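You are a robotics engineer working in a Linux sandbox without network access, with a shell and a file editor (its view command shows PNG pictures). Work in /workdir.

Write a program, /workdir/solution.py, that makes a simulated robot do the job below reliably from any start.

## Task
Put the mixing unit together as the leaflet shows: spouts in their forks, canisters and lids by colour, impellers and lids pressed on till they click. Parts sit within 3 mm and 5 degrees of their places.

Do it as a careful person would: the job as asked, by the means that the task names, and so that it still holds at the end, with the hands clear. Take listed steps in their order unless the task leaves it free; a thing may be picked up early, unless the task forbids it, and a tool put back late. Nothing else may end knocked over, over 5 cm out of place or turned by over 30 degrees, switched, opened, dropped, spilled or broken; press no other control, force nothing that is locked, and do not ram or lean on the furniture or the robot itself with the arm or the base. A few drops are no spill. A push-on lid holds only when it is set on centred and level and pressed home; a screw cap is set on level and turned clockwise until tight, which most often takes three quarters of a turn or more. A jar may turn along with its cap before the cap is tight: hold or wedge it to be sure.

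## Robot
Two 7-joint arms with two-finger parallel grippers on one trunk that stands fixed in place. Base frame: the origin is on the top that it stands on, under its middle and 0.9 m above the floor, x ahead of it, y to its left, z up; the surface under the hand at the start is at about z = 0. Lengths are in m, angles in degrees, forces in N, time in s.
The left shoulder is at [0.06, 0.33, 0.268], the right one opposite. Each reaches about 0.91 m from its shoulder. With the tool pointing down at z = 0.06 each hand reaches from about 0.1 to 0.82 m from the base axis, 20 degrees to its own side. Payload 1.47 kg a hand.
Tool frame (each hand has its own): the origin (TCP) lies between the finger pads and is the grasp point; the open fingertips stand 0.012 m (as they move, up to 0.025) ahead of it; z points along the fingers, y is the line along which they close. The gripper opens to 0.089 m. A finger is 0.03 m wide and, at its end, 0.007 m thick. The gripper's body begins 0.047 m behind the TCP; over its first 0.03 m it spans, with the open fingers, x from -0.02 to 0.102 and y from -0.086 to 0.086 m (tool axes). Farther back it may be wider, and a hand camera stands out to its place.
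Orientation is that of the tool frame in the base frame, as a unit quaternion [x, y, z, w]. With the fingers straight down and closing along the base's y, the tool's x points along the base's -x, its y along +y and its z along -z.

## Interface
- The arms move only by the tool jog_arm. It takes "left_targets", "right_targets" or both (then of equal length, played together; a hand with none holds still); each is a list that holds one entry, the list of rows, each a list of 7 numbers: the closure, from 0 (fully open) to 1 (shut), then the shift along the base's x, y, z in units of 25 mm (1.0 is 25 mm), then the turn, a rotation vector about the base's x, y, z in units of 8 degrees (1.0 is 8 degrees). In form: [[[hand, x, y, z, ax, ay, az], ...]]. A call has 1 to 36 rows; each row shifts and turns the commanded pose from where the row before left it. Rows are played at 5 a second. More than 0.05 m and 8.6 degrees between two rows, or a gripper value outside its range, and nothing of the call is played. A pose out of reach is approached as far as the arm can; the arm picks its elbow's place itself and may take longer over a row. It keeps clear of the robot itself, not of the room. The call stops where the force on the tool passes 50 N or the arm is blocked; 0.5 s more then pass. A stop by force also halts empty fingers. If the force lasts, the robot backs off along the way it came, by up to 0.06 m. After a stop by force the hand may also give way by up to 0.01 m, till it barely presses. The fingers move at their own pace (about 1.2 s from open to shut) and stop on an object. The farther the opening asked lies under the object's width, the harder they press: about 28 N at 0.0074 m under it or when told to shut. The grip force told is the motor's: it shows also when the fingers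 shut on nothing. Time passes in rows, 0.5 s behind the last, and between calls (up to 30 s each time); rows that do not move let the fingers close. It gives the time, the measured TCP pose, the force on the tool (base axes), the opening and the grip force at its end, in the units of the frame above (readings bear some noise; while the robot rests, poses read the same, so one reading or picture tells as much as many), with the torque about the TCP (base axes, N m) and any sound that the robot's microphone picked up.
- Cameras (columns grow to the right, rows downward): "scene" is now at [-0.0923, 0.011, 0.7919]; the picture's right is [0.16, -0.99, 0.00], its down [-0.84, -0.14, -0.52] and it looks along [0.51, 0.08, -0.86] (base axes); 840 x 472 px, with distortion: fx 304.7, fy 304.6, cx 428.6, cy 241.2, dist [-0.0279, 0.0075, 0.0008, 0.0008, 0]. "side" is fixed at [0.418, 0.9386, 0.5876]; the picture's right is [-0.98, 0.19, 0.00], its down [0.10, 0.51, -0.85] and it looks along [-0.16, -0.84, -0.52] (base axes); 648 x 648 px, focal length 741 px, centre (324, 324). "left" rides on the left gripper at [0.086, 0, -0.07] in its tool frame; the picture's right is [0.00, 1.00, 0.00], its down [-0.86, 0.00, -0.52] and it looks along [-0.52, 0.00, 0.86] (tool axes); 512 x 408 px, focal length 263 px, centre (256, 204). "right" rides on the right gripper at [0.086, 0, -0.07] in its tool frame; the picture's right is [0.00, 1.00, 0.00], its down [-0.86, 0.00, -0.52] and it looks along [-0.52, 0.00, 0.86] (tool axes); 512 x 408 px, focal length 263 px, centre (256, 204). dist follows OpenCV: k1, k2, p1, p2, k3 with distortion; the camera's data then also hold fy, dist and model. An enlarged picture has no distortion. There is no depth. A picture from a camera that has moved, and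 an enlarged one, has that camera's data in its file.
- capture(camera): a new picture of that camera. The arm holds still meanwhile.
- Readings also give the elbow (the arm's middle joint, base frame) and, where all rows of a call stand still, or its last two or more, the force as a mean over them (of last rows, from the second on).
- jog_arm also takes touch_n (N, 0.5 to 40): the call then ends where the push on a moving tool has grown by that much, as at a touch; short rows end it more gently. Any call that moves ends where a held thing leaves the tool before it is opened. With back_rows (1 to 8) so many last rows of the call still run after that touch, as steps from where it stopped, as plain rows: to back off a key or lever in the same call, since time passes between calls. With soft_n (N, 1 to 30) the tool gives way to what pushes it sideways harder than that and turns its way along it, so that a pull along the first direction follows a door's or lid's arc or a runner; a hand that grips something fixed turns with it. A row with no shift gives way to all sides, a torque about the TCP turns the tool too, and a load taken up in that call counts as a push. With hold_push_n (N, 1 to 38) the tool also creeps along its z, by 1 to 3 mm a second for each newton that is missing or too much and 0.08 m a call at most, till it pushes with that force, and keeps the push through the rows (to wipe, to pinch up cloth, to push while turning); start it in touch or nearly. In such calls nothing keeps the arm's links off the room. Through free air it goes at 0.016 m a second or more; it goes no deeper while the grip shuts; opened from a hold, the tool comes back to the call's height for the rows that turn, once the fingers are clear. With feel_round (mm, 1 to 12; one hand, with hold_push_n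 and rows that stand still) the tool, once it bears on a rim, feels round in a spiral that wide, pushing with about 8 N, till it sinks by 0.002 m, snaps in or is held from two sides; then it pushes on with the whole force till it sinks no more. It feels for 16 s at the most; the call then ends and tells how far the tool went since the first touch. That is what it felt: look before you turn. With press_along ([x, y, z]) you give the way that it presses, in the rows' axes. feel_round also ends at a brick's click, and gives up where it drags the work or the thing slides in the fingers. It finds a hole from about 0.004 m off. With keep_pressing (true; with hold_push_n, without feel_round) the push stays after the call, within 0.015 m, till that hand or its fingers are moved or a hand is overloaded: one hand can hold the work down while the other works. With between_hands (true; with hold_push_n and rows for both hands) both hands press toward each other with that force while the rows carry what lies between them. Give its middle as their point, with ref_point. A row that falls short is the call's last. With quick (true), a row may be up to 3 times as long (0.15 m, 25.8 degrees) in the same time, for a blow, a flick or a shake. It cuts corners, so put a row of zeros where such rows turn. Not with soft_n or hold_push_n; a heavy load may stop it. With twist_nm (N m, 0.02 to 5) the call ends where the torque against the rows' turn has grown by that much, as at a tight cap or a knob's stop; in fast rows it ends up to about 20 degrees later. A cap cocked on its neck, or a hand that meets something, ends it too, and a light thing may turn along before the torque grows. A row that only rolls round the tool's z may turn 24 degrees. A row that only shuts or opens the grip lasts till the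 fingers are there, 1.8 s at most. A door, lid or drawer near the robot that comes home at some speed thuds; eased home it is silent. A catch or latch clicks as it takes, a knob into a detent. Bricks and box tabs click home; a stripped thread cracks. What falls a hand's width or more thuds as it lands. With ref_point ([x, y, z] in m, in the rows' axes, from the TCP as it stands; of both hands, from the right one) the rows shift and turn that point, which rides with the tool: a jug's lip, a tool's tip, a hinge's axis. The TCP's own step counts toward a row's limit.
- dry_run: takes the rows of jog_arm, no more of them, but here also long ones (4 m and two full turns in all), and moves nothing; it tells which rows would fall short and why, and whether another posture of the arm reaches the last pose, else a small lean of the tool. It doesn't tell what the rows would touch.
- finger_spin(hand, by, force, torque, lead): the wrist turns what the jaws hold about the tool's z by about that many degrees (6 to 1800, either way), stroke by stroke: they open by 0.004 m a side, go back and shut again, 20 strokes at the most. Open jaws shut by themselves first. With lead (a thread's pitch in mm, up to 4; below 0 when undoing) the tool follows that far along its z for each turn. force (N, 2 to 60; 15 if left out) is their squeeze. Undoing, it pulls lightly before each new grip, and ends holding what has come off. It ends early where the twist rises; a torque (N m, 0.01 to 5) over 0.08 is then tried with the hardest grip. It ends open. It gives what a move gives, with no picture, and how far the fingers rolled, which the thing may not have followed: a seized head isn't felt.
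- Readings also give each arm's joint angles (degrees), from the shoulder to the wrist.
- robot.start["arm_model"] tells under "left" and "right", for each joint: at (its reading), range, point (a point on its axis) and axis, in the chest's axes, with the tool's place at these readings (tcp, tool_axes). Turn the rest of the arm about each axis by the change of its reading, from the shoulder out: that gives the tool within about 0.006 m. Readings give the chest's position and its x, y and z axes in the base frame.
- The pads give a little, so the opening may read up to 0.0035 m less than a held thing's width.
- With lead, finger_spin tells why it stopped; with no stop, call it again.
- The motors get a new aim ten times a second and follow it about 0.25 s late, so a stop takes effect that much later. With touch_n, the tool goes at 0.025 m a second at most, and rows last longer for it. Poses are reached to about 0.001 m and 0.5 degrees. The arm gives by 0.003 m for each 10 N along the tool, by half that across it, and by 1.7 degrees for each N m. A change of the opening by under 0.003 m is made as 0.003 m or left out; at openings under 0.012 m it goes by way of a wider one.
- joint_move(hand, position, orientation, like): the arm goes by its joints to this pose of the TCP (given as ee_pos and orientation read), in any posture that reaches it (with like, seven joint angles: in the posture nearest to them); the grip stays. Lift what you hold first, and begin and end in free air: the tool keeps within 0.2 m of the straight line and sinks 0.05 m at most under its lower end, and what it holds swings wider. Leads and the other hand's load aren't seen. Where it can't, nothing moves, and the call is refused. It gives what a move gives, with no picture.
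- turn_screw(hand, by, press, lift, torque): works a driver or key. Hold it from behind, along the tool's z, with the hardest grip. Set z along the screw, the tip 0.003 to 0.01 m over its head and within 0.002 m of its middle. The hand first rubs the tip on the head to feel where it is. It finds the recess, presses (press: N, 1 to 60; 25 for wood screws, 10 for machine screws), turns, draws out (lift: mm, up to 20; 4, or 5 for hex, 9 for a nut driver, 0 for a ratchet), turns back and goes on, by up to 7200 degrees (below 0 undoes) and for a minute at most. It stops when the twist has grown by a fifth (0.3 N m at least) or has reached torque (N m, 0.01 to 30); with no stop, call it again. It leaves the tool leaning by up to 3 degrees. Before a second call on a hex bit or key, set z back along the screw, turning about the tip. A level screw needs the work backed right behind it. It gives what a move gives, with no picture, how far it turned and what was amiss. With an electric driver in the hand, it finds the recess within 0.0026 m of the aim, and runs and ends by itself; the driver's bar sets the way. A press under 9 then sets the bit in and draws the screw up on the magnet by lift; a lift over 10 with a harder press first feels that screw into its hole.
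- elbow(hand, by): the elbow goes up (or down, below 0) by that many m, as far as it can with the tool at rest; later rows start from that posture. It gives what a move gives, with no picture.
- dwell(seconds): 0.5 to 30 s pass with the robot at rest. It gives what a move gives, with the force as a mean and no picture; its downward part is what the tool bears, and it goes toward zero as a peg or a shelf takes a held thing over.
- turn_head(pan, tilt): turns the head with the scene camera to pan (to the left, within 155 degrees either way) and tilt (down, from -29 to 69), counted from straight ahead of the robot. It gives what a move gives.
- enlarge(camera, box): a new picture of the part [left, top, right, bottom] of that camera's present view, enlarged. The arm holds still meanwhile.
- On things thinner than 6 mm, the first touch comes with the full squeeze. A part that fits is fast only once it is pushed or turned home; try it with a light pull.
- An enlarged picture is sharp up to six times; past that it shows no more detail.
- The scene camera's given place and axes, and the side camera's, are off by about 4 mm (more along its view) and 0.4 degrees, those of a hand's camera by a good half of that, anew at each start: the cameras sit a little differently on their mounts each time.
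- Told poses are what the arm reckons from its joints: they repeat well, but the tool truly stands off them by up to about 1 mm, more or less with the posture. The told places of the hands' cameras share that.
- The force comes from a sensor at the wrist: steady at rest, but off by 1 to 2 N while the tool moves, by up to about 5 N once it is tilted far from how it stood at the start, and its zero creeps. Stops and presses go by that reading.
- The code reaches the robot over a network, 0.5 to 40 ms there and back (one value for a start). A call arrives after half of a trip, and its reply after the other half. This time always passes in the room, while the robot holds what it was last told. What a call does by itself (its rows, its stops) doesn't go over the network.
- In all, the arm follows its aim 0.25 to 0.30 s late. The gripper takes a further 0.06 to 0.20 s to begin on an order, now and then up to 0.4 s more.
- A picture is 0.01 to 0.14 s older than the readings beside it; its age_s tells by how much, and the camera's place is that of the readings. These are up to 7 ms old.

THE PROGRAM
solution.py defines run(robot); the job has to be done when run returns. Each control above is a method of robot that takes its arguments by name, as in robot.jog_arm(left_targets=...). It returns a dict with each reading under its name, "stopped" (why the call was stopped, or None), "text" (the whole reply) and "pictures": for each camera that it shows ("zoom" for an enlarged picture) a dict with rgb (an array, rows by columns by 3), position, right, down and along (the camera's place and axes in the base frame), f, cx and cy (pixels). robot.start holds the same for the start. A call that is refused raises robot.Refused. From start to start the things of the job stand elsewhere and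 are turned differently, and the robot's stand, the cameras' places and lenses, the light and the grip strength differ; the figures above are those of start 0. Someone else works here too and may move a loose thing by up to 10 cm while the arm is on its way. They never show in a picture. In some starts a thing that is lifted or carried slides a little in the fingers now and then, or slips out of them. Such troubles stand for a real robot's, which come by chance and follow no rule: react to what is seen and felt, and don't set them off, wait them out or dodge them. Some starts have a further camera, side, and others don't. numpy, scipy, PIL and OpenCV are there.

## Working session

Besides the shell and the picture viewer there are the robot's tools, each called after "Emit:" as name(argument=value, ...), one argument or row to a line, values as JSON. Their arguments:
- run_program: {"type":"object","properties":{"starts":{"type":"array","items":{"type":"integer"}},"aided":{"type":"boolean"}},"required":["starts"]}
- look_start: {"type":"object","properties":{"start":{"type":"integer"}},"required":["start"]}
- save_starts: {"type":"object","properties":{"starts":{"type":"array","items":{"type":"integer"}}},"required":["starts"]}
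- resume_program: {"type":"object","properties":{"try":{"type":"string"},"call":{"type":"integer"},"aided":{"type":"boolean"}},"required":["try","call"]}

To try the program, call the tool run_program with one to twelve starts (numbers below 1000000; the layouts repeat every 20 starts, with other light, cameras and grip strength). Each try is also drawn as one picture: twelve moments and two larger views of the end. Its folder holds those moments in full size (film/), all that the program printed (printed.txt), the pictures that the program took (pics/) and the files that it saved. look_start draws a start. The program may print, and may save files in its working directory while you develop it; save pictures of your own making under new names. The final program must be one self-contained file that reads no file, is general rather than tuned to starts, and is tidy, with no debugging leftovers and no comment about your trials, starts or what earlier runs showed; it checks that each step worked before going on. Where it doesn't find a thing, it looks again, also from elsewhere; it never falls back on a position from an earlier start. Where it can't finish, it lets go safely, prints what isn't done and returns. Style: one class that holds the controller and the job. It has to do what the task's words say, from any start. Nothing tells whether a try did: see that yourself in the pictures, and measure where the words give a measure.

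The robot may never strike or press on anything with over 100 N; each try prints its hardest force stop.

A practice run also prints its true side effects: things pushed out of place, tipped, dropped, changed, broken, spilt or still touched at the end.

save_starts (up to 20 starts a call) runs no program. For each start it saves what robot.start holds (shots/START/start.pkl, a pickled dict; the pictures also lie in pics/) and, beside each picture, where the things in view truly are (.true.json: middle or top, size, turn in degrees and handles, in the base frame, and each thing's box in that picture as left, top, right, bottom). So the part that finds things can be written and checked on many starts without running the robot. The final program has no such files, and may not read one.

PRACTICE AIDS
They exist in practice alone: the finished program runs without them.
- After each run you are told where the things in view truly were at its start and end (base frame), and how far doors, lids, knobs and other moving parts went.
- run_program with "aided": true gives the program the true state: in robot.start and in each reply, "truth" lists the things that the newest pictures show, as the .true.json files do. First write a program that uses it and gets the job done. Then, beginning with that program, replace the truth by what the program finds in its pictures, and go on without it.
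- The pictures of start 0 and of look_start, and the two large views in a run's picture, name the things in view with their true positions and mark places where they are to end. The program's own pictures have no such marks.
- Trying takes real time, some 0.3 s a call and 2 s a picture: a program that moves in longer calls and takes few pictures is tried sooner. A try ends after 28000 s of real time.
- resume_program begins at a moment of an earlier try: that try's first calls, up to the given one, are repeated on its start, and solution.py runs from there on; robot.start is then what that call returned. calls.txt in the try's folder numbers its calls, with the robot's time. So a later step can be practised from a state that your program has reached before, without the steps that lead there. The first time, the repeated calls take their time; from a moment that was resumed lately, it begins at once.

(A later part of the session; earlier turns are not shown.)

```bash
cd /workdir && ls && ls src tools && wc -l src/*.py solution.py
```

```text
log.txt
pics
runs
shots
solution.py
src
start0
tmp
tools
src:
a_geometry.py
b_models.py
c_vision.py
z_job.py

tools:
ag.py
bf.sh
build.sh
cal.py
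col.py
col2.py
col3.py
det.py
det2.py
devbase.py
devhook.py
drop.py
ed.py
ex.py
held.py
hl.sh
hu.py
lg.sh
lib.py
mont.py
ov.py
pm.py
replay.py
rob.py
rob2.sh
rp.sh
shape.py
shape2.py
shape3.py
shape4.py
shape5.py
show.py
side.py
sl.py
sl.sh
sm.sh
sum.sh
t1.py
t10.py
t11.py
t12.py
t13.py
t14.py
t15.py
t16.py
t2.py
t3.py
t4.py
t5.py
t6.py
t7.py
t8.py
t9.py
tr.py
tri.py
   152 src/a_geometry.py
   339 src/b_models.py
   452 src/c_vision.py
   708 src/z_job.py
  1723 solution.py
  3374 total
```

```bash
cd /workdir && cat src/z_job.py | sed -n 1,420p
```

```text
# -------------------------------------------------------------------------------------- the job

class Assembler:
    """The controller and the job. A step that doesn't work raises RuntimeError."""

    def __init__(self, robot):
        self.robot = robot
        self.state = robot.start
        self.aim = {hand: self.tool(hand) for hand in HANDS}
        self.opening = dict.fromkeys(HANDS, FULL_GAP)
        self.parked = dict.fromkeys(HANDS, False)
        self.correction = dict.fromkeys(HANDS, np.eye(4))
        self.base, self.chassis, self.leaflet = make_robot_base(), make_chassis(), make_leaflet()
        self.parts = make_parts(self.chassis)
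        self.trays = []
        self.shunned = []
        self.hand = None
        self.held = None
        self.hold = None
        self.width = None
        self.clicked = False

    # ---------------------------------------------------------------------------------- readings

    def tool(self, hand=None):
        hand = hand or self.hand
        pose = shift(*self.state[f"{hand}_ee_pos"])
        pose[:3, :3] = Rotation.from_quat(self.state[f"{hand}_orientation"]).as_matrix()
        return pose

    def gap(self):
        return self.state[f"{self.hand}_finger_gap"]

    def force(self):
        return np.array(self.state[f"{self.hand}_wrist_force"])

    def others(self, *left_out):
        """All things whose places are known, but for those named."""
        things = [self.base, self.chassis, self.leaflet, *self.parts]
        return [item for item in things if item.pose is not None and not any(item is x for x in left_out)]

    def lost(self):
        """The parts whose places are unknown and that are taken to stand upright."""
        return [part for part in self.parts if part.pose is None and not part.upset]

    def lose(self, part):
        """Forgets how a part lies, but not where it was last."""
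        if part.pose is not None:
            part.place, part.pose = middle_of(part, part.pose), None

    def floor(self, point):
        return TRAY_FLOOR * (clearance(point, self.trays) < 0)

    def put(self, item, pose):
        """Notes where a thing is. What is mounted on it goes along."""
        for part in self.parts:
            if part.mounted and part.below is item:
                self.put(part, pose @ inverse(item.pose) @ part.pose)
        item.pose = pose
        if item is self.held:
            self.hold = inverse(self.tool()) @ pose

    # ------------------------------------------------------------------------------------ moving

    def rows(self, poses, length=0.045, angle=8.2):
        """Rows that lead the working hand from its aim through the poses, and the pose after each."""
        rows, passed = [], [self.aim[self.hand]]
        for pose in poses:
            start = passed[-1]
            step = pose[:3, 3] - start[:3, 3]
            swing = Rotation.from_matrix(pose[:3, :3] @ start[:3, :3].T).as_rotvec(degrees=True)
            count = int(max(np.linalg.norm(step) / length, np.linalg.norm(swing) / angle)) + 1
            row = np.r_[1 - self.opening[self.hand] / FULL_GAP, step / count / 0.025, swing / count / 8]
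            rows += [row.tolist()] * count
            passed += [between(start, pose, (i + 1) / count) for i in range(count)]
        return rows, passed[1:]

    def move(self, poses, loaded=False, **options):
        """Moves the working hand through the poses. Tells whether a touch, if asked for, ended it.

        Under load the arm gives, so that the hand is not expected to arrive."""
        rows, passed = self.rows(poses, min(options["touch_n"] * 0.0008, 0.005) if options else 0.045)
        self.parked[self.hand] = False
        for first in range(0, len(rows), 36):
            self.state = self.robot.jog_arm(**{f"{self.hand}_targets": [rows[first:first + 36]]}, **options)
            tool, goal, stopped = self.tool(), passed[first:first + 36][-1], self.state["stopped"]
            astray = distance(tool, goal) > 0.004 and not loaded
            self.aim[self.hand] = tool if stopped or astray else between(goal, tool, 0 if loaded else 0.3)
            self.clicked |= any(sound in str(self.state.get("heard")) for sound in ("snap", "click"))
            if self.held:
                self.held.pose = tool @ self.hold
                if self.gap() < self.width - 0.006:
                    self.held = None
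                    raise RuntimeError("it slipped out of the fingers")
            if stopped and "as much as was asked" in stopped:
                return True
            if stopped or astray:
                raise RuntimeError(stopped or "the arm fell short")
        return False

    def push(self, limit, done):
        """Pushes down, giving way sideways, till done() or up to a force; then takes the push off."""
        rest, first = self.force(), self.tool()
        for _ in range(10):
            *sideways, against = self.force() - rest
            if done() or against > limit - 3 or distance(first, self.tool()) > 0.012:
                break
            step = shift(*0.0002 * np.array(sideways), -min(0.004, 0.0003 * (limit - against)))
            self.move([step @ self.aim[self.hand]], loaded=True)
        self.move([shift(*(self.tool() - first)[:3, 3]) @ first], loaded=True)

    def set_opening(self, opening):
        self.opening[self.hand] = min(opening, FULL_GAP)
        self.move([self.aim[self.hand]], loaded=True)

    def route(self, end):
        """Poses that take the working hand, with its load, to the end pose over all that is known."""
        start = self.aim[self.hand]
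        wound = SIDE[self.hand] * self.state[f"{self.hand}_joint angles"][6]
        twist = wound + wrap(polar(self.hand, start)[2] - wound)
        points = hand_points(max(self.gap(), self.opening[self.hand]))
        if self.held:
            points = np.r_[points, apply(self.hold, self.held.bulk)]
        others = self.others(self.held, self.base)
        wanted = min(0.02, clearance(apply(end, points), others).min() - 0.002)
        for height in np.arange(min(start[2, 3], end[2, 3], 0.3), 0.36, 0.015):
            first, last = (shift(z=max(0, height - pose[2, 3])) @ pose for pose in (start, end))
            poses = sweep(self.hand, first, twist, last)
            swept = apply_each(poses, points)
            if swept[..., 2].min() > 0.08 and clearance(swept, others).min() > wanted:
                break
        return poses + [end]

    def travel(self, end):
        self.move(self.route(end))

    def passes(self, poses):
        """Whether the working hand can go through the poses."""
        reply = self.robot.dry_run(**{f"{self.hand}_targets": [self.rows(poses, 1, 90)[0]]})
        return not any("fall short" in key for key in reply)

    def reaches(self, *poses):
        """Whether the working hand can travel to the first pose and go on through the others."""
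        way = self.route(poses[0])
        return self.passes([*way[:-2:2], *way[-2:], *poses[1:]])

    def lift(self, height=HOVER):
        """Backs the hand off along its axis, or else straight up. A held part goes straight up first."""
        aim, first = self.aim[self.hand], 0.015 * bool(self.held)
        ways = [[shift(z=first) @ aim, shift(z=first) @ aim @ shift(z=first - height)], [aim @ shift(z=-height)]]
        self.move(next(filter(self.passes, ways), [shift(z=height) @ aim]))

    def park(self, hand):
        if not self.parked[hand]:
            self.hand, self.opening[hand] = hand, FULL_GAP
            self.travel(shift(*SHOULDER[hand], 0.3) @ turn("z", 60 * SIDE[hand]) @ shift(0.38)
                        @ turn("z", -80 * SIDE[hand]) @ DOWN)
            self.parked[hand] = True

    def use(self, hand):
        """Makes this the working hand, with its elbow up and the other hand out of its way."""
        self.park(HANDS[hand == "left"])
        self.hand = hand
        sag = ELBOW_HEIGHT - self.state[f"{hand}_elbow"][2]
        if sag > 0.05:
            self.state = self.robot.elbow(hand=hand, by=sag)
            self.aim[hand] = self.tool()

    # ----------------------------------------------------------------------------------- looking

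    def look(self, camera=None, points=None, spread=0.95):
        """A view that takes in the points, or else spread focal lengths to each side."""
        camera = camera or self.hand
        whole = make_view(self.robot.start["pictures"][camera])
        middle, half = whole.centre, spread * whole.f * whole.size / whole.size[0]
        if points is not None:
            whole.pose = self.tool(camera) @ CAMERA
            pixels = project(whole, points).clip(0, whole.size)
            middle = (pixels.min(0) + pixels.max(0)) / 2
            half = whole.size * np.clip(np.max((np.ptp(pixels, axis=0) + 40) / whole.size), 0.3, 1) / 2
        middle = np.clip(middle, half, whole.size - half)
        box = np.r_[middle - half, middle + half].round().astype(int).tolist()
        view = make_view(self.robot.enlarge(camera=camera, box=box)["pictures"]["zoom"])
        if camera in HANDS:
            view.pose = self.tool() @ CAMERA @ self.correction[camera]
            view.screens = [SimpleNamespace(model=finger_screen(self.gap()), pose=self.tool())]
        return view

    def look_at(self, item, *more):
        """A view that takes in the thing with some room around it, and any more points."""
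        return self.look(points=np.concatenate([apply(item.pose, item.bulk + 0.012 * np.sign(item.bulk)), *more]))

    def face(self, point, reach, twists):
        """Points the hand's camera at a point from that far away, at the first twist that is possible."""
        bearing = polar(self.hand, shift(*point))[1]
        for twist in twists:
            tool = turn("z", bearing + twist) @ DOWN
            tool = shift(*point - apply(tool @ CAMERA, (0, 0, reach))) @ tool
            radius, outward, _ = polar(self.hand, tool)
            tool = shift(*max(0, 0.22 - radius) * turn("z", outward)[:3, 0]) @ tool
            roomy = clearance(apply(tool, hand_points(FULL_GAP)), self.others(self.held)).min() > 0.025
            if roomy and self.reaches(tool):
                self.travel(tool)
                return True
        return False

    def sides(self, point, reach):
        """Points the hand's camera at a point from up to three sides, one after the other."""
        for twist in -SIDE[self.hand] * np.array([100, 0, -100]):
            if self.face(point, reach, twist * np.array([1, 0.7, 1.3, 0.4])):
                yield

    def use_nearest(self, place):
        """Makes the hand that is best placed to look at a place the working one, and has it open."""
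        self.use(min(HANDS, key=lambda hand: polar(hand, shift(*place))[0] + 0.12 * (hand != self.hand)))
        self.opening[self.hand] = FULL_GAP

    def assembly(self, item):
        """A thing as it is seen, the chassis along with its parts, and the other things that may hide it."""
        group = [item] + [part for part in self.parts[1:] if part.mounted and item is self.chassis]
        return SimpleNamespace(**dict(vars(item), model=joined(group))), self.others(*group)

    def track(self, view, item, radius=0.011):
        """Measures a thing that is near where it was last seen. Tells whether it is there."""
        spin = 3 * bool(item.repeat or tilt(item.pose) > 5)
        still, free = leeway((5, 5, 0), (0, 0, spin)), leeway((5, 5, 5), (4, 4, spin), item.pose)
        if item is self.held:
            tool, spin, radius = self.tool(), 1.9 * (item.kind == "chamber"), 0.022
            still, free = leeway((0.2, 0.3, 0), (0, 0, spin), tool), leeway((4, 0.3, 4), (0.3, 2, spin), tool)
            cases = [(free, np.outer(range(-item.swing, item.swing + 1, 4), tool[:3, 1]))]
        elif item is self.chassis or item.mounted:
            cases = [(still, [])]
        else:
            cases = [(still, []), (free, np.outer(range(10, item.repeat, 10), item.pose[:3, 2]))]
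        whole, screens = self.assembly(item)
        score, pose = follow(view, whole, radius, still, cases, screens)
        if item.spout and not item.mounted:
            turned = by_spout(view, item, pose, screens)
            other = refine(view, item, turned, still, screens)
            if other[0] > score + 0.03 or turned[:3, 0] @ pose[:3, 0] < 0.98:
                score, pose = other
        if score > 0.33:
            self.put(item, pose)
        return score > 0.33

    def check(self, part, radius):
        """Looks at a part and measures it. Tells whether it is there; a toppled one is left to the touch."""
        return self.track(self.look_at(part), part, radius) or tilt(part.pose) > 40

    def spot(self, view, item, place=None, radius=0.25):
        """Looks for a thing around a place, or where it was. Tells whether it was found."""
        place = item.pose[:3, 3] if place is None else place
        score, pose = discover(view, *self.assembly(item), shift(z=self.floor(place)), place, radius)
        if score < item.sure:
            return False
        sight = view.pose[:3, 3] - apply(pose, item.spot)
        self.put(item, shift(*sight * (self.floor(pose[:3, 3]) - pose[2, 3]) / sight[2]) @ pose)
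        return True

    def confirm(self, view, item):
        """Makes sure of the chassis or of a part that is mounted on it."""
        if not self.track(view, item):
            self.spot(view, self.chassis)
            raise RuntimeError("the chassis is not where it was")

    def note_trays(self, view):
        """Takes the trays' outlines from the view, unless an earlier one showed clearly more of them."""
        for tray in find_trays(view, self.others(*self.parts)):
            same = [clearance(tray.pose[:3, 3], [old]) < 0.03 for old in self.trays]
            if all(tray.area > 0.9 * old.area for old in itertools.compress(self.trays, same)):
                self.trays = [tray, *itertools.compress(self.trays, np.logical_not(same))]

    def overview(self):
        """Finds the chassis, the leaflet and the trays with the head's camera."""
        for hand in HANDS:
            self.park(hand)
        self.trays, seen = [], False
        for pan, down in ((0, 56), (20, 62), (-20, 62), (0, 45)):
            self.state = self.robot.turn_head(pan=pan, tilt=down)
            view = self.look("scene", spread=0.72)
            if self.leaflet.pose is None:
                self.spot(view, self.leaflet, (0.4, 0, 0), 0.7)
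            seen = seen or self.spot(view, self.chassis, (0.4, 0, 0), 0.7)
            self.note_trays(view)
            if seen and len(self.trays) > 1 and self.leaflet.pose is not None:
                break
        if not (seen and self.trays):
            raise RuntimeError("the chassis and the trays are not to be seen")

    def calibrate(self, hand):
        """Finds how a hand's camera truly sits, from views of the chassis from three sides."""
        self.use(hand)
        views, seen = [], []
        for _ in self.sides(apply(self.chassis.pose, (0, 0, 0.085)), 0.26):
            view = self.look_at(self.chassis)
            if self.track(view, self.chassis, 0.025) or self.spot(view, self.chassis):
                views.append(view)
                seen.append(self.chassis.pose)
        if len(views) < 2:
            raise RuntimeError("the chassis is not where it was")
        score, correction, pose = camera_error(views, self.chassis, seen, self.others(self.chassis))
        if score < 0.27:
            raise RuntimeError("the views of the chassis don't agree")
        self.correction[self.hand] = self.correction[self.hand] @ correction
        self.put(self.chassis, pose)

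    def scan(self, place, reach, twist, doubtful):
        """Looks down on a place. Makes sure of the doubtful things in view, and looks for lost parts."""
        self.use_nearest(place)
        if not self.face(place, reach, SIDE[self.hand] * (twist + np.array([0, 40, -40, 80, -80]))):
            return doubtful
        view = self.look()
        shown = [in_frame(view, apply(item.pose, item.corners)).all() for item in doubtful]
        for item in itertools.compress(doubtful, shown):
            if item is self.chassis:
                self.confirm(view, item)
            elif not self.track(view, item):
                self.lose(item)
        self.note_trays(view)
        for part in sorted(self.lost(), key=lambda part: -part.height):
            if part.below.pose is not None:
                self.spot(view, part, place)
        return [item for item, seen in zip(doubtful, shown) if not seen]

    def stocktake(self, *places):
        """Looks at the places, then at the trays from one side after another, till no part is lost."""
        doubtful = [item for item in self.others(self.base, self.leaflet) if places and not item.mounted]
        for place in places:
            doubtful = self.scan(place, 0.33, 0, doubtful)
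        for reach, twist in ((0.36, 0), (0.3, -80), (0.3, 80)):
            for tray in sorted(self.trays, key=lambda tray: -SIDE[self.hand] * tray.pose[1, 3]):
                if self.lost():
                    doubtful = self.scan(tray.pose[:3, 3], reach, twist, doubtful)
        for part in self.lost():
            part.upset = True

    def examine(self, part, middle, wide):
        """Finds how a part lies about a point, from close views or else the wide ones. Tells whether it is there."""
        around = middle + 1.3 * part.radius * np.r_[np.eye(3), -np.eye(3)]
        close = [self.look(points=around) for _ in self.sides(middle, 0.28)]
        evidence, score, pose = tumble((close + wide)[:3], part, self.others(), middle)
        if evidence > 0 and score > 0.5:
            part.pose = pose if tilt(pose) > 2 else shift(*pose[:3, 3]) @ turn("z", heading(pose))
        return part.pose is not None

    def hunt(self, part):
        """Looks for a part that may lie anyhow: where it was last, then ever farther off."""
        last = (self.chassis.pose[:3, 3] if part.place is None else part.place)[:2]
        places = np.array([last, *itertools.product((0.05, 0.3, 0.55), (-0.5, -0.17, 0.17, 0.5))])
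        for place in np.insert(places[np.linalg.norm(places - last, axis=1).argsort()], 2, 0.06, axis=1):
            self.use_nearest(place)
            views = [self.look() for _ in self.sides(place, 0.33)]
            for middle in clumps(views, part, self.others(), place) if len(views) > 1 else []:
                evidence, score, pose = tumble(views, part, self.others(), middle)
                if evidence > 0 and score > 0.42 and self.examine(part, middle_of(part, pose), views):
                    return
        raise RuntimeError("it is not to be seen")

    # ---------------------------------------------------------------------------------- planning

    def room(self, part, tools, opening):
        """For each tool pose, how far the hand is from touching anything but the part."""
        points = apply_each(tools, hand_points(opening))
        return np.min([clearance(points, self.others(part, self.base)), clearance(points, [self.base]) - 0.025,
                       2 * (points[..., 2] - self.floor(points)) - 0.001], axis=(0, 2))

    def shuns(self, hand, tool):
        """Whether a tool pose is much like one that has already failed."""
        return any(hand == other and distance(bad, tool) < 0.012 and np.abs(bad - tool).max() < 0.19
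                   for other, bad in self.shunned)

    def options(self, hand, part, tools, width, play, costs):
        """Each tool pose, with that much play beside a width, as (cost, hand, pose, width, opening).

        To the given costs come those for being cramped, strained, or low over the bench's unknown things."""
        opening = min(width + 2 * play, FULL_GAP)
        joint = wrist_joint(hand, tools)
        room = np.minimum(joint[:, 2] - 0.075, clearance(joint, self.others(part, self.base)) - 0.05)
        for back in (0, 0.03, 0.06):
            free = room > -0.001
            room[free] = np.minimum(room[free], self.room(part, tools[free] @ shift(z=-back), opening))
        cramp = np.where(room < play / 3 - 0.001, np.inf, (np.clip(0.012 - room, 0, 1) / 0.006) ** 2)
        rear = apply_each(tools, hand_points(0)[hand_points(0)[:, 2] < -0.06])
        risk = np.max((0.08 - rear[..., 2]).clip(0) * (clearance(rear, self.trays) > 0), axis=1) / 0.01
        return [(cost + strain(hand, tool) + 40 * self.shuns(hand, tool), hand, tool, width, opening)
                for cost, tool in zip(cramp + risk + costs, tools)]

    def seatings(self, hand, part, grip):
        """The options for seating a part with this grip. The camera sees the seat best from the chassis's front."""
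        tools = shift(z=part.drop) @ alike(part, part.below.pose @ part.seat) @ grip
        aside = np.abs([wrap(heading(tool) - heading(self.chassis.pose)) for tool in tools])
        costs = aside / 80 + (aside / 130) ** 4 if tilt(grip) > 128 else np.inf
        return self.options(hand, part, tools, part.width / 1000, 0.0015, costs)

    def takings(self, part, poses):
        """The options for taking the part at each pose. A grip that can't seat it as well costs extra."""
        options = []
        for hand, (grip, cost) in itertools.product(HANDS, grips(part)):
            cost += min(30, *(option[0] for option in self.seatings(hand, part, grip))) + 0.5 * (hand != self.hand)
            options.append(self.options(hand, part, poses @ grip, part.width / 1000, PLAY, cost))
        return list(zip(*options))

    def pickings(self, part):
        """The options for taking the part as it lies."""
        options = []
        if tilt(part.pose) < 40:
            options += itertools.chain(*self.takings(part, alike(part, part.pose)))
        for width, frames in jaws(part) if part.upset else []:
            if ways := list(odd_grips(part, width, frames)):
                tools, costs = map(np.array, zip(*ways))
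                for hand, (play, cost) in itertools.product(HANDS, ((PLAY, 48), (PLAY / 2, 60))):
                    options += self.options(hand, part, part.pose @ tools, width, play, costs + cost)
        return options

    def choose(self, options):
        """The tool pose of the cheapest option that its hand reaches, or None. That hand then works."""
        earlier, self.shunned = self.shunned, []
        for cost, hand, tool, width, opening in sorted(options, key=lambda option: option[0]):
```

```bash
cd /workdir && sed -n 420,710p src/z_job.py
```

```text
        for cost, hand, tool, width, opening in sorted(options, key=lambda option: option[0]):
            if cost < np.inf and len(self.shunned) < 50 and not self.shuns(hand, tool):
                self.use(hand)
                self.width = self.width if self.held else width
                if not self.held and self.opening[hand] != opening:
                    self.set_opening(opening)
                if self.reaches(tool @ shift(z=-HOVER), tool):
                    break
                self.shunned.append((hand, tool))
        else:
            tool = None
        self.shunned += earlier
        return tool

    # ------------------------------------------------------------------------------------ taking

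    def approach(self, part):
        """Takes a hand to just short of the part, and returns the tool's pose for gripping it."""
        for _ in range(3):
            planned = part.pose
            pick = self.choose(self.pickings(part))
            if pick is None:
                self.drag(part)
                raise RuntimeError("no hand could take it where it lay")
            self.shunned.append((self.hand, pick))
            self.travel(pick @ shift(z=-HOVER))
            if not self.check(part, 0.011):
                break
            if misfit(part, planned) < 0.01:
                pick = part.pose @ inverse(planned) @ pick
                self.move([pick @ shift(z=0.02 - HOVER)], touch_n=6)
                return pick
        raise RuntimeError("it is not where it was")

    def take(self, part):
        pick = self.approach(part)
        planned, opening = part.pose, self.opening[self.hand]
        for _ in range(2):
            if not self.move([pick], touch_n=5) or distance(self.tool(), pick) < 0.005:
                break
        else:
            raise RuntimeError("something is in the fingers' way")
        if not self.check(part, 0.004) or misfit(part, planned) > 0.012:
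            raise RuntimeError("it is not where it was")
        part.upset = True
        self.set_opening(0)
        if abs(self.gap() - self.width) > 0.004 or not self.check(part, 0.004):
            self.let_go(max(0.002, (opening - self.gap()) / 2))
            raise RuntimeError("the fingers did not close on it")
        self.held, self.hold = part, inverse(self.tool()) @ part.pose
        self.lift()

    def let_go(self, play):
        self.held = None
        self.set_opening(self.gap() + 2 * play)
        self.lift(0.045)

    def touch(self, part, point):
        """Sets the tips of the shut fingers on the part. Returns the tool's pose that has them at the point."""
        spins, leans = np.transpose([*itertools.product(range(-180, 180, 15), (0, -25, 25))])
        tools = shift(*point) @ [turn("z", heading(self.tool()) + spin) @ turn("y", lean)
                                 @ shift(-0.015 * np.sign(lean), 0, fingertip(0)) @ DOWN
                                 for spin, lean in zip(spins, leans)]
        tool = self.choose(option for hand in HANDS for option in self.options(
            hand, part, tools, 0, 0, np.abs(spins) / 30 + np.abs(leans) + 4 * (hand != self.hand)))
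        if tool is None:
            raise RuntimeError("no hand can get at it")
        self.travel(shift(z=0.025) @ tool)
        self.move([shift(z=0.01) @ tool])
        self.move([shift(z=-0.005) @ tool], touch_n=3)
        return tool

    def drag(self, part):
        """With fingertips on its top, draws a part toward its seat if that is near, or else into the open."""
        corners = apply(part.pose, part.corners)
        top = corners[corners[:, 2] > corners[:, 2].max() - 0.002].mean(0)
        top[:2] += (middle_of(part, part.pose) - top)[:2] / 4
        seats = alike(part, part.below.pose @ part.seat) @ inverse(part.pose)
        way = min(apply_each(seats, top[None])[:, 0] - top, key=np.linalg.norm)
        if np.linalg.norm(way) > 0.03 or tilt(part.pose) > 30:
            way = max(circle(0.035, 0, 12), key=lambda step: clearance(corners + step, self.others(part)).mean())
        part.upset = True
        self.touch(part, top)
        start = shift(z=-0.002) @ self.tool()
        self.move([start], loaded=True)
        self.move([shift(*way[:2]) @ start], loaded=True, touch_n=15)
        self.move([shift(z=0.03) @ self.aim[self.hand]])

    def free_places(self, part):
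        """Where the part can stand for a while on a tray."""
        steps = range(-120, 121, 20)
        places = np.array([shift(z=TRAY_FLOOR) @ tray.pose @ at(x, y) @ turn("z", angle) for tray, x, y, angle
                           in itertools.product(self.trays, steps, steps, range(0, 360, 30))])
        places = places[clearance(apply_each(places, part.bulk), self.trays).max(1) < -0.018]
        places = places[clearance(apply_each(places, part.bulk), self.others(part)).min(1) > 0.012]
        return np.random.default_rng(0).permutation(places)[:250]

    def standings(self, part):
        """The options for standing the held part where it can be taken with a better grip.

        The long pan goes across an empty bay. A part that is held askew goes on edge, as upright as may be."""
        grip, options = inverse(self.hold), []
        lean = 180 - tilt(grip)
        places = self.free_places(part)
        if part.kind == "pan" and lean < 45:
            places = np.array([self.chassis.pose @ at(-64, y, 124.1) @ turn("z", angle)
                               for y in (-50, 50) for angle in (-90, 90)])
        later = np.array([min(45, *(option[0] for option in ways)) for ways in self.takings(part, places)])
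        ways = itertools.product({max(0, lean - limit) for limit in (68, 55, 42, 25)}, (0, 0.012, 0.025))
        if abs(grip[2, 1]) > 0.7:  # A finger is under its foot, so it must nearly balance on its edge.
            ways = [(np.degrees(np.arctan2(part.width / 1000, part.height)) - 8, 0)]
        for left, fall in ways:
            poses = shift(z=fall) @ places @ tipped(part, grip, left)
            bulk = apply_each(poses, part.bulk)
            space = np.minimum(clearance(bulk, self.others(part)), -clearance(bulk, self.trays)).min(1).clip(1e-4)
            options += self.options(self.hand, part, poses @ grip, self.width, 0.004,
                                    later + left + 500 * fall + 0.15 * bool(left) / space)
        return options

    def set_down(self, part):
        tool = self.choose(self.standings(part))
        if tool is None:
            raise RuntimeError("there is no place to set it down")
        place = tool @ self.hold
        on_bay = place[2, 3] > 0.12
        level = tilt(place) < 1 and (on_bay or place[2, 3] < 2 * TRAY_FLOOR)
        self.travel(shift(z=0.03) @ tool @ shift(z=-0.04))
        if level:
            view = self.look()
            self.track(view, part)
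            if on_bay:
                self.confirm(view, self.chassis)
            tool = shift(z=-0.008) @ place @ inverse(self.hold)
        self.move([shift(z=0.028) @ tool, tool], touch_n=3)
        self.let_go(0.004)
        if not level:
            self.lose(part)

    # ---------------------------------------------------------------------------------- mounting

    def over(self, seat, height):
        """The tool's pose that holds the part that high above its seat."""
        return shift(z=height) @ self.held.below.pose @ seat @ inverse(self.hold)

    def height_over(self, seat):
        return (self.tool() - self.over(seat, 0))[2, 3]

    def bring(self, part, seat):
        """Carries the part to just above its seat, seen to be in line with it."""
        top = max(apply(item.pose, item.corners)[:, 2].max() for item in self.others(part, self.base, self.leaflet))
        self.travel(self.over(seat, max(top + 0.015 - (part.below.pose @ seat)[2, 3], 0.05)))
        view = self.look()
        if not self.track(view, part):
            raise RuntimeError("it has turned in the fingers")
        self.confirm(view, part.below)
        for _ in range(4):
            goal = self.over(seat, 0.02)
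            if self.move([goal], touch_n=6):
                raise RuntimeError("something is in its way")
            view = self.look_at(part, apply(part.below.pose @ seat, 0.05 * np.r_[np.eye(3), -np.eye(3)]))
            if not (self.track(view, part, 0.008) and self.track(view, part.below, 0.004)):
                raise RuntimeError("it can't be seen over its seat")
            if distance(self.over(seat, 0.02), goal) < 0.003:
                return
        raise RuntimeError("it keeps shifting in the fingers")

    def insert(self, part, seat):
        """Lowers the part by touch till it, or the fingers, can go no lower. Off a rim, it feels around."""
        heights = np.arange(0.018, -0.0041, -0.0005)
        way = np.array([self.over(seat, height) for height in heights])
        lowest = np.flatnonzero(self.room(part, way, self.gap()) > 0.0004).max(initial=0)
        if heights[lowest] > part.drop + 0.003:
            raise RuntimeError("the fingers are in its way")
        rest = max(heights[lowest], part.click)
        self.clicked = False
        for offset in ((0, 0), (2, 0), (-2, 0), (0, 1.5), (0, -1.5), (4, 0), (-4, 0)):
            aside = at(*turn("z", heading(way[0]))[:2, :2] @ offset)
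            self.move([aside @ way[0], aside @ way[lowest]], touch_n=4)
            self.push(10, lambda: self.height_over(seat) < rest + 0.0015)
            if self.height_over(seat) < rest + 0.0028:
                return
            self.move([aside @ way[0]])
        raise RuntimeError("it does not go onto its seat")

    def press(self, part):
        """Presses the part home. Without a click, the height at which it stays tells."""
        tool = self.touch(part, apply(part.pose, (0, 0, part.height)))
        self.push(41 if part.click else 8, lambda: self.clicked)
        proud = (self.tool() - tool + part.pose - part.below.pose @ part.seat)[2, 3]
        self.move([shift(z=0.04) @ tool])
        self.proud = proud
        if not self.clicked and abs(proud) > (part.click / 2 or 0.002):
            raise RuntimeError("it does not go home")

    def seated(self, part):
        """Whether the part, as last seen, stands on its seat."""
        seat = part.below.pose @ part.seat
        proud = apply(inverse(seat) @ part.pose, part.corners)[:, 2].max() - part.height
        return (not self.held and proud < 0.0028 + part.click
                and misfit(part, seat) < 0.003 + 0.05 * part.radius + part.click)

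    def fetch(self, part):
        """Takes the part, anew if need be, in a grip that can seat it. Returns its pose on what it will rest on."""
        for _ in range(5):
            if part.pose is None:
                self.hunt(part)
            if not self.held:
                self.take(part)
            tool = self.choose(self.seatings(self.hand, part, inverse(self.hold)))
            if tool is not None:
                return inverse(part.below.pose) @ shift(z=-part.drop) @ tool @ self.hold
            self.set_down(part)
        raise RuntimeError("no grip serves to seat it")

    def mount(self, part):
        if part.pose is None:
            self.hunt(part)
        home = self.clicked = False
        if not self.seated(part):
            seat = self.fetch(part)
            self.bring(part, seat)
            self.insert(part, seat)
            home = self.clicked if part.click else self.height_over(seat) < 0.0028
            self.let_go(0.0016 if part.kind == "pan" else 0.004)
            part.pose = part.below.pose @ seat
            if not (self.check(part, 0.004) and self.seated(part)):
                raise RuntimeError("it is not on its seat")
        if not home and (part.drop or part.click):
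            self.press(part)
        part.mounted, part.pose = True, part.below.pose @ part.seat
        self.shunned = []

    # ------------------------------------------------------------------------------ the whole job

    def recover(self, part, regrasp):
        """Lifts the hand clear and, unless it goes on holding the part, finds out where things are now."""
        if self.tool()[2, 3] < 0.25:
            self.lift()
        if self.held and regrasp:
            self.set_down(part)
        if part is None:
            self.overview()
        elif not self.held:
            places = [apply(item.pose, item.spot) for item in (self.chassis, part) if item.pose is not None]
            if part.upset:
                self.lose(part)
            self.stocktake(*np.minimum(places, (1, 1, 0.12)))

    def persist(self, step, part=None, attempts=8):
        """Does a step, starting it afresh after each setback."""
        for attempt in range(attempts):
            try:
                if attempt:
                    self.recover(part, attempt % 2 == 0)
                return step()
            except (RuntimeError, self.robot.Refused) as setback:
                print(f"{part.name if part else 'survey'}: {setback}")
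        raise RuntimeError("too many setbacks")

    def withdraw(self):
        """Stands down what is still held, on a tray or else right where it is, and takes the hand clear."""
        if self.held:
            try:
                self.lift()
                self.set_down(self.held)
            except RuntimeError:
                if self.held:
                    self.move([shift(z=-self.held.pose[2, 3]) @ self.tool()], touch_n=3, loaded=True)
                    self.let_go(PLAY)
        self.park(self.hand)

    def run(self):
        try:
            self.persist(self.overview)
            for hand in HANDS:
                self.persist(lambda: self.calibrate(hand))
            self.persist(self.stocktake)
            for part in self.parts:
                self.persist(lambda: self.mount(part), part)
        except RuntimeError:
            print("Not mounted:", ", ".join(part.name for part in self.parts if not part.mounted))
        try:
            self.withdraw()
        except (RuntimeError, self.robot.Refused) as setback:
            print(f"The hand is not clear: {setback}")


def run(robot):
    Assembler(robot).run()
```

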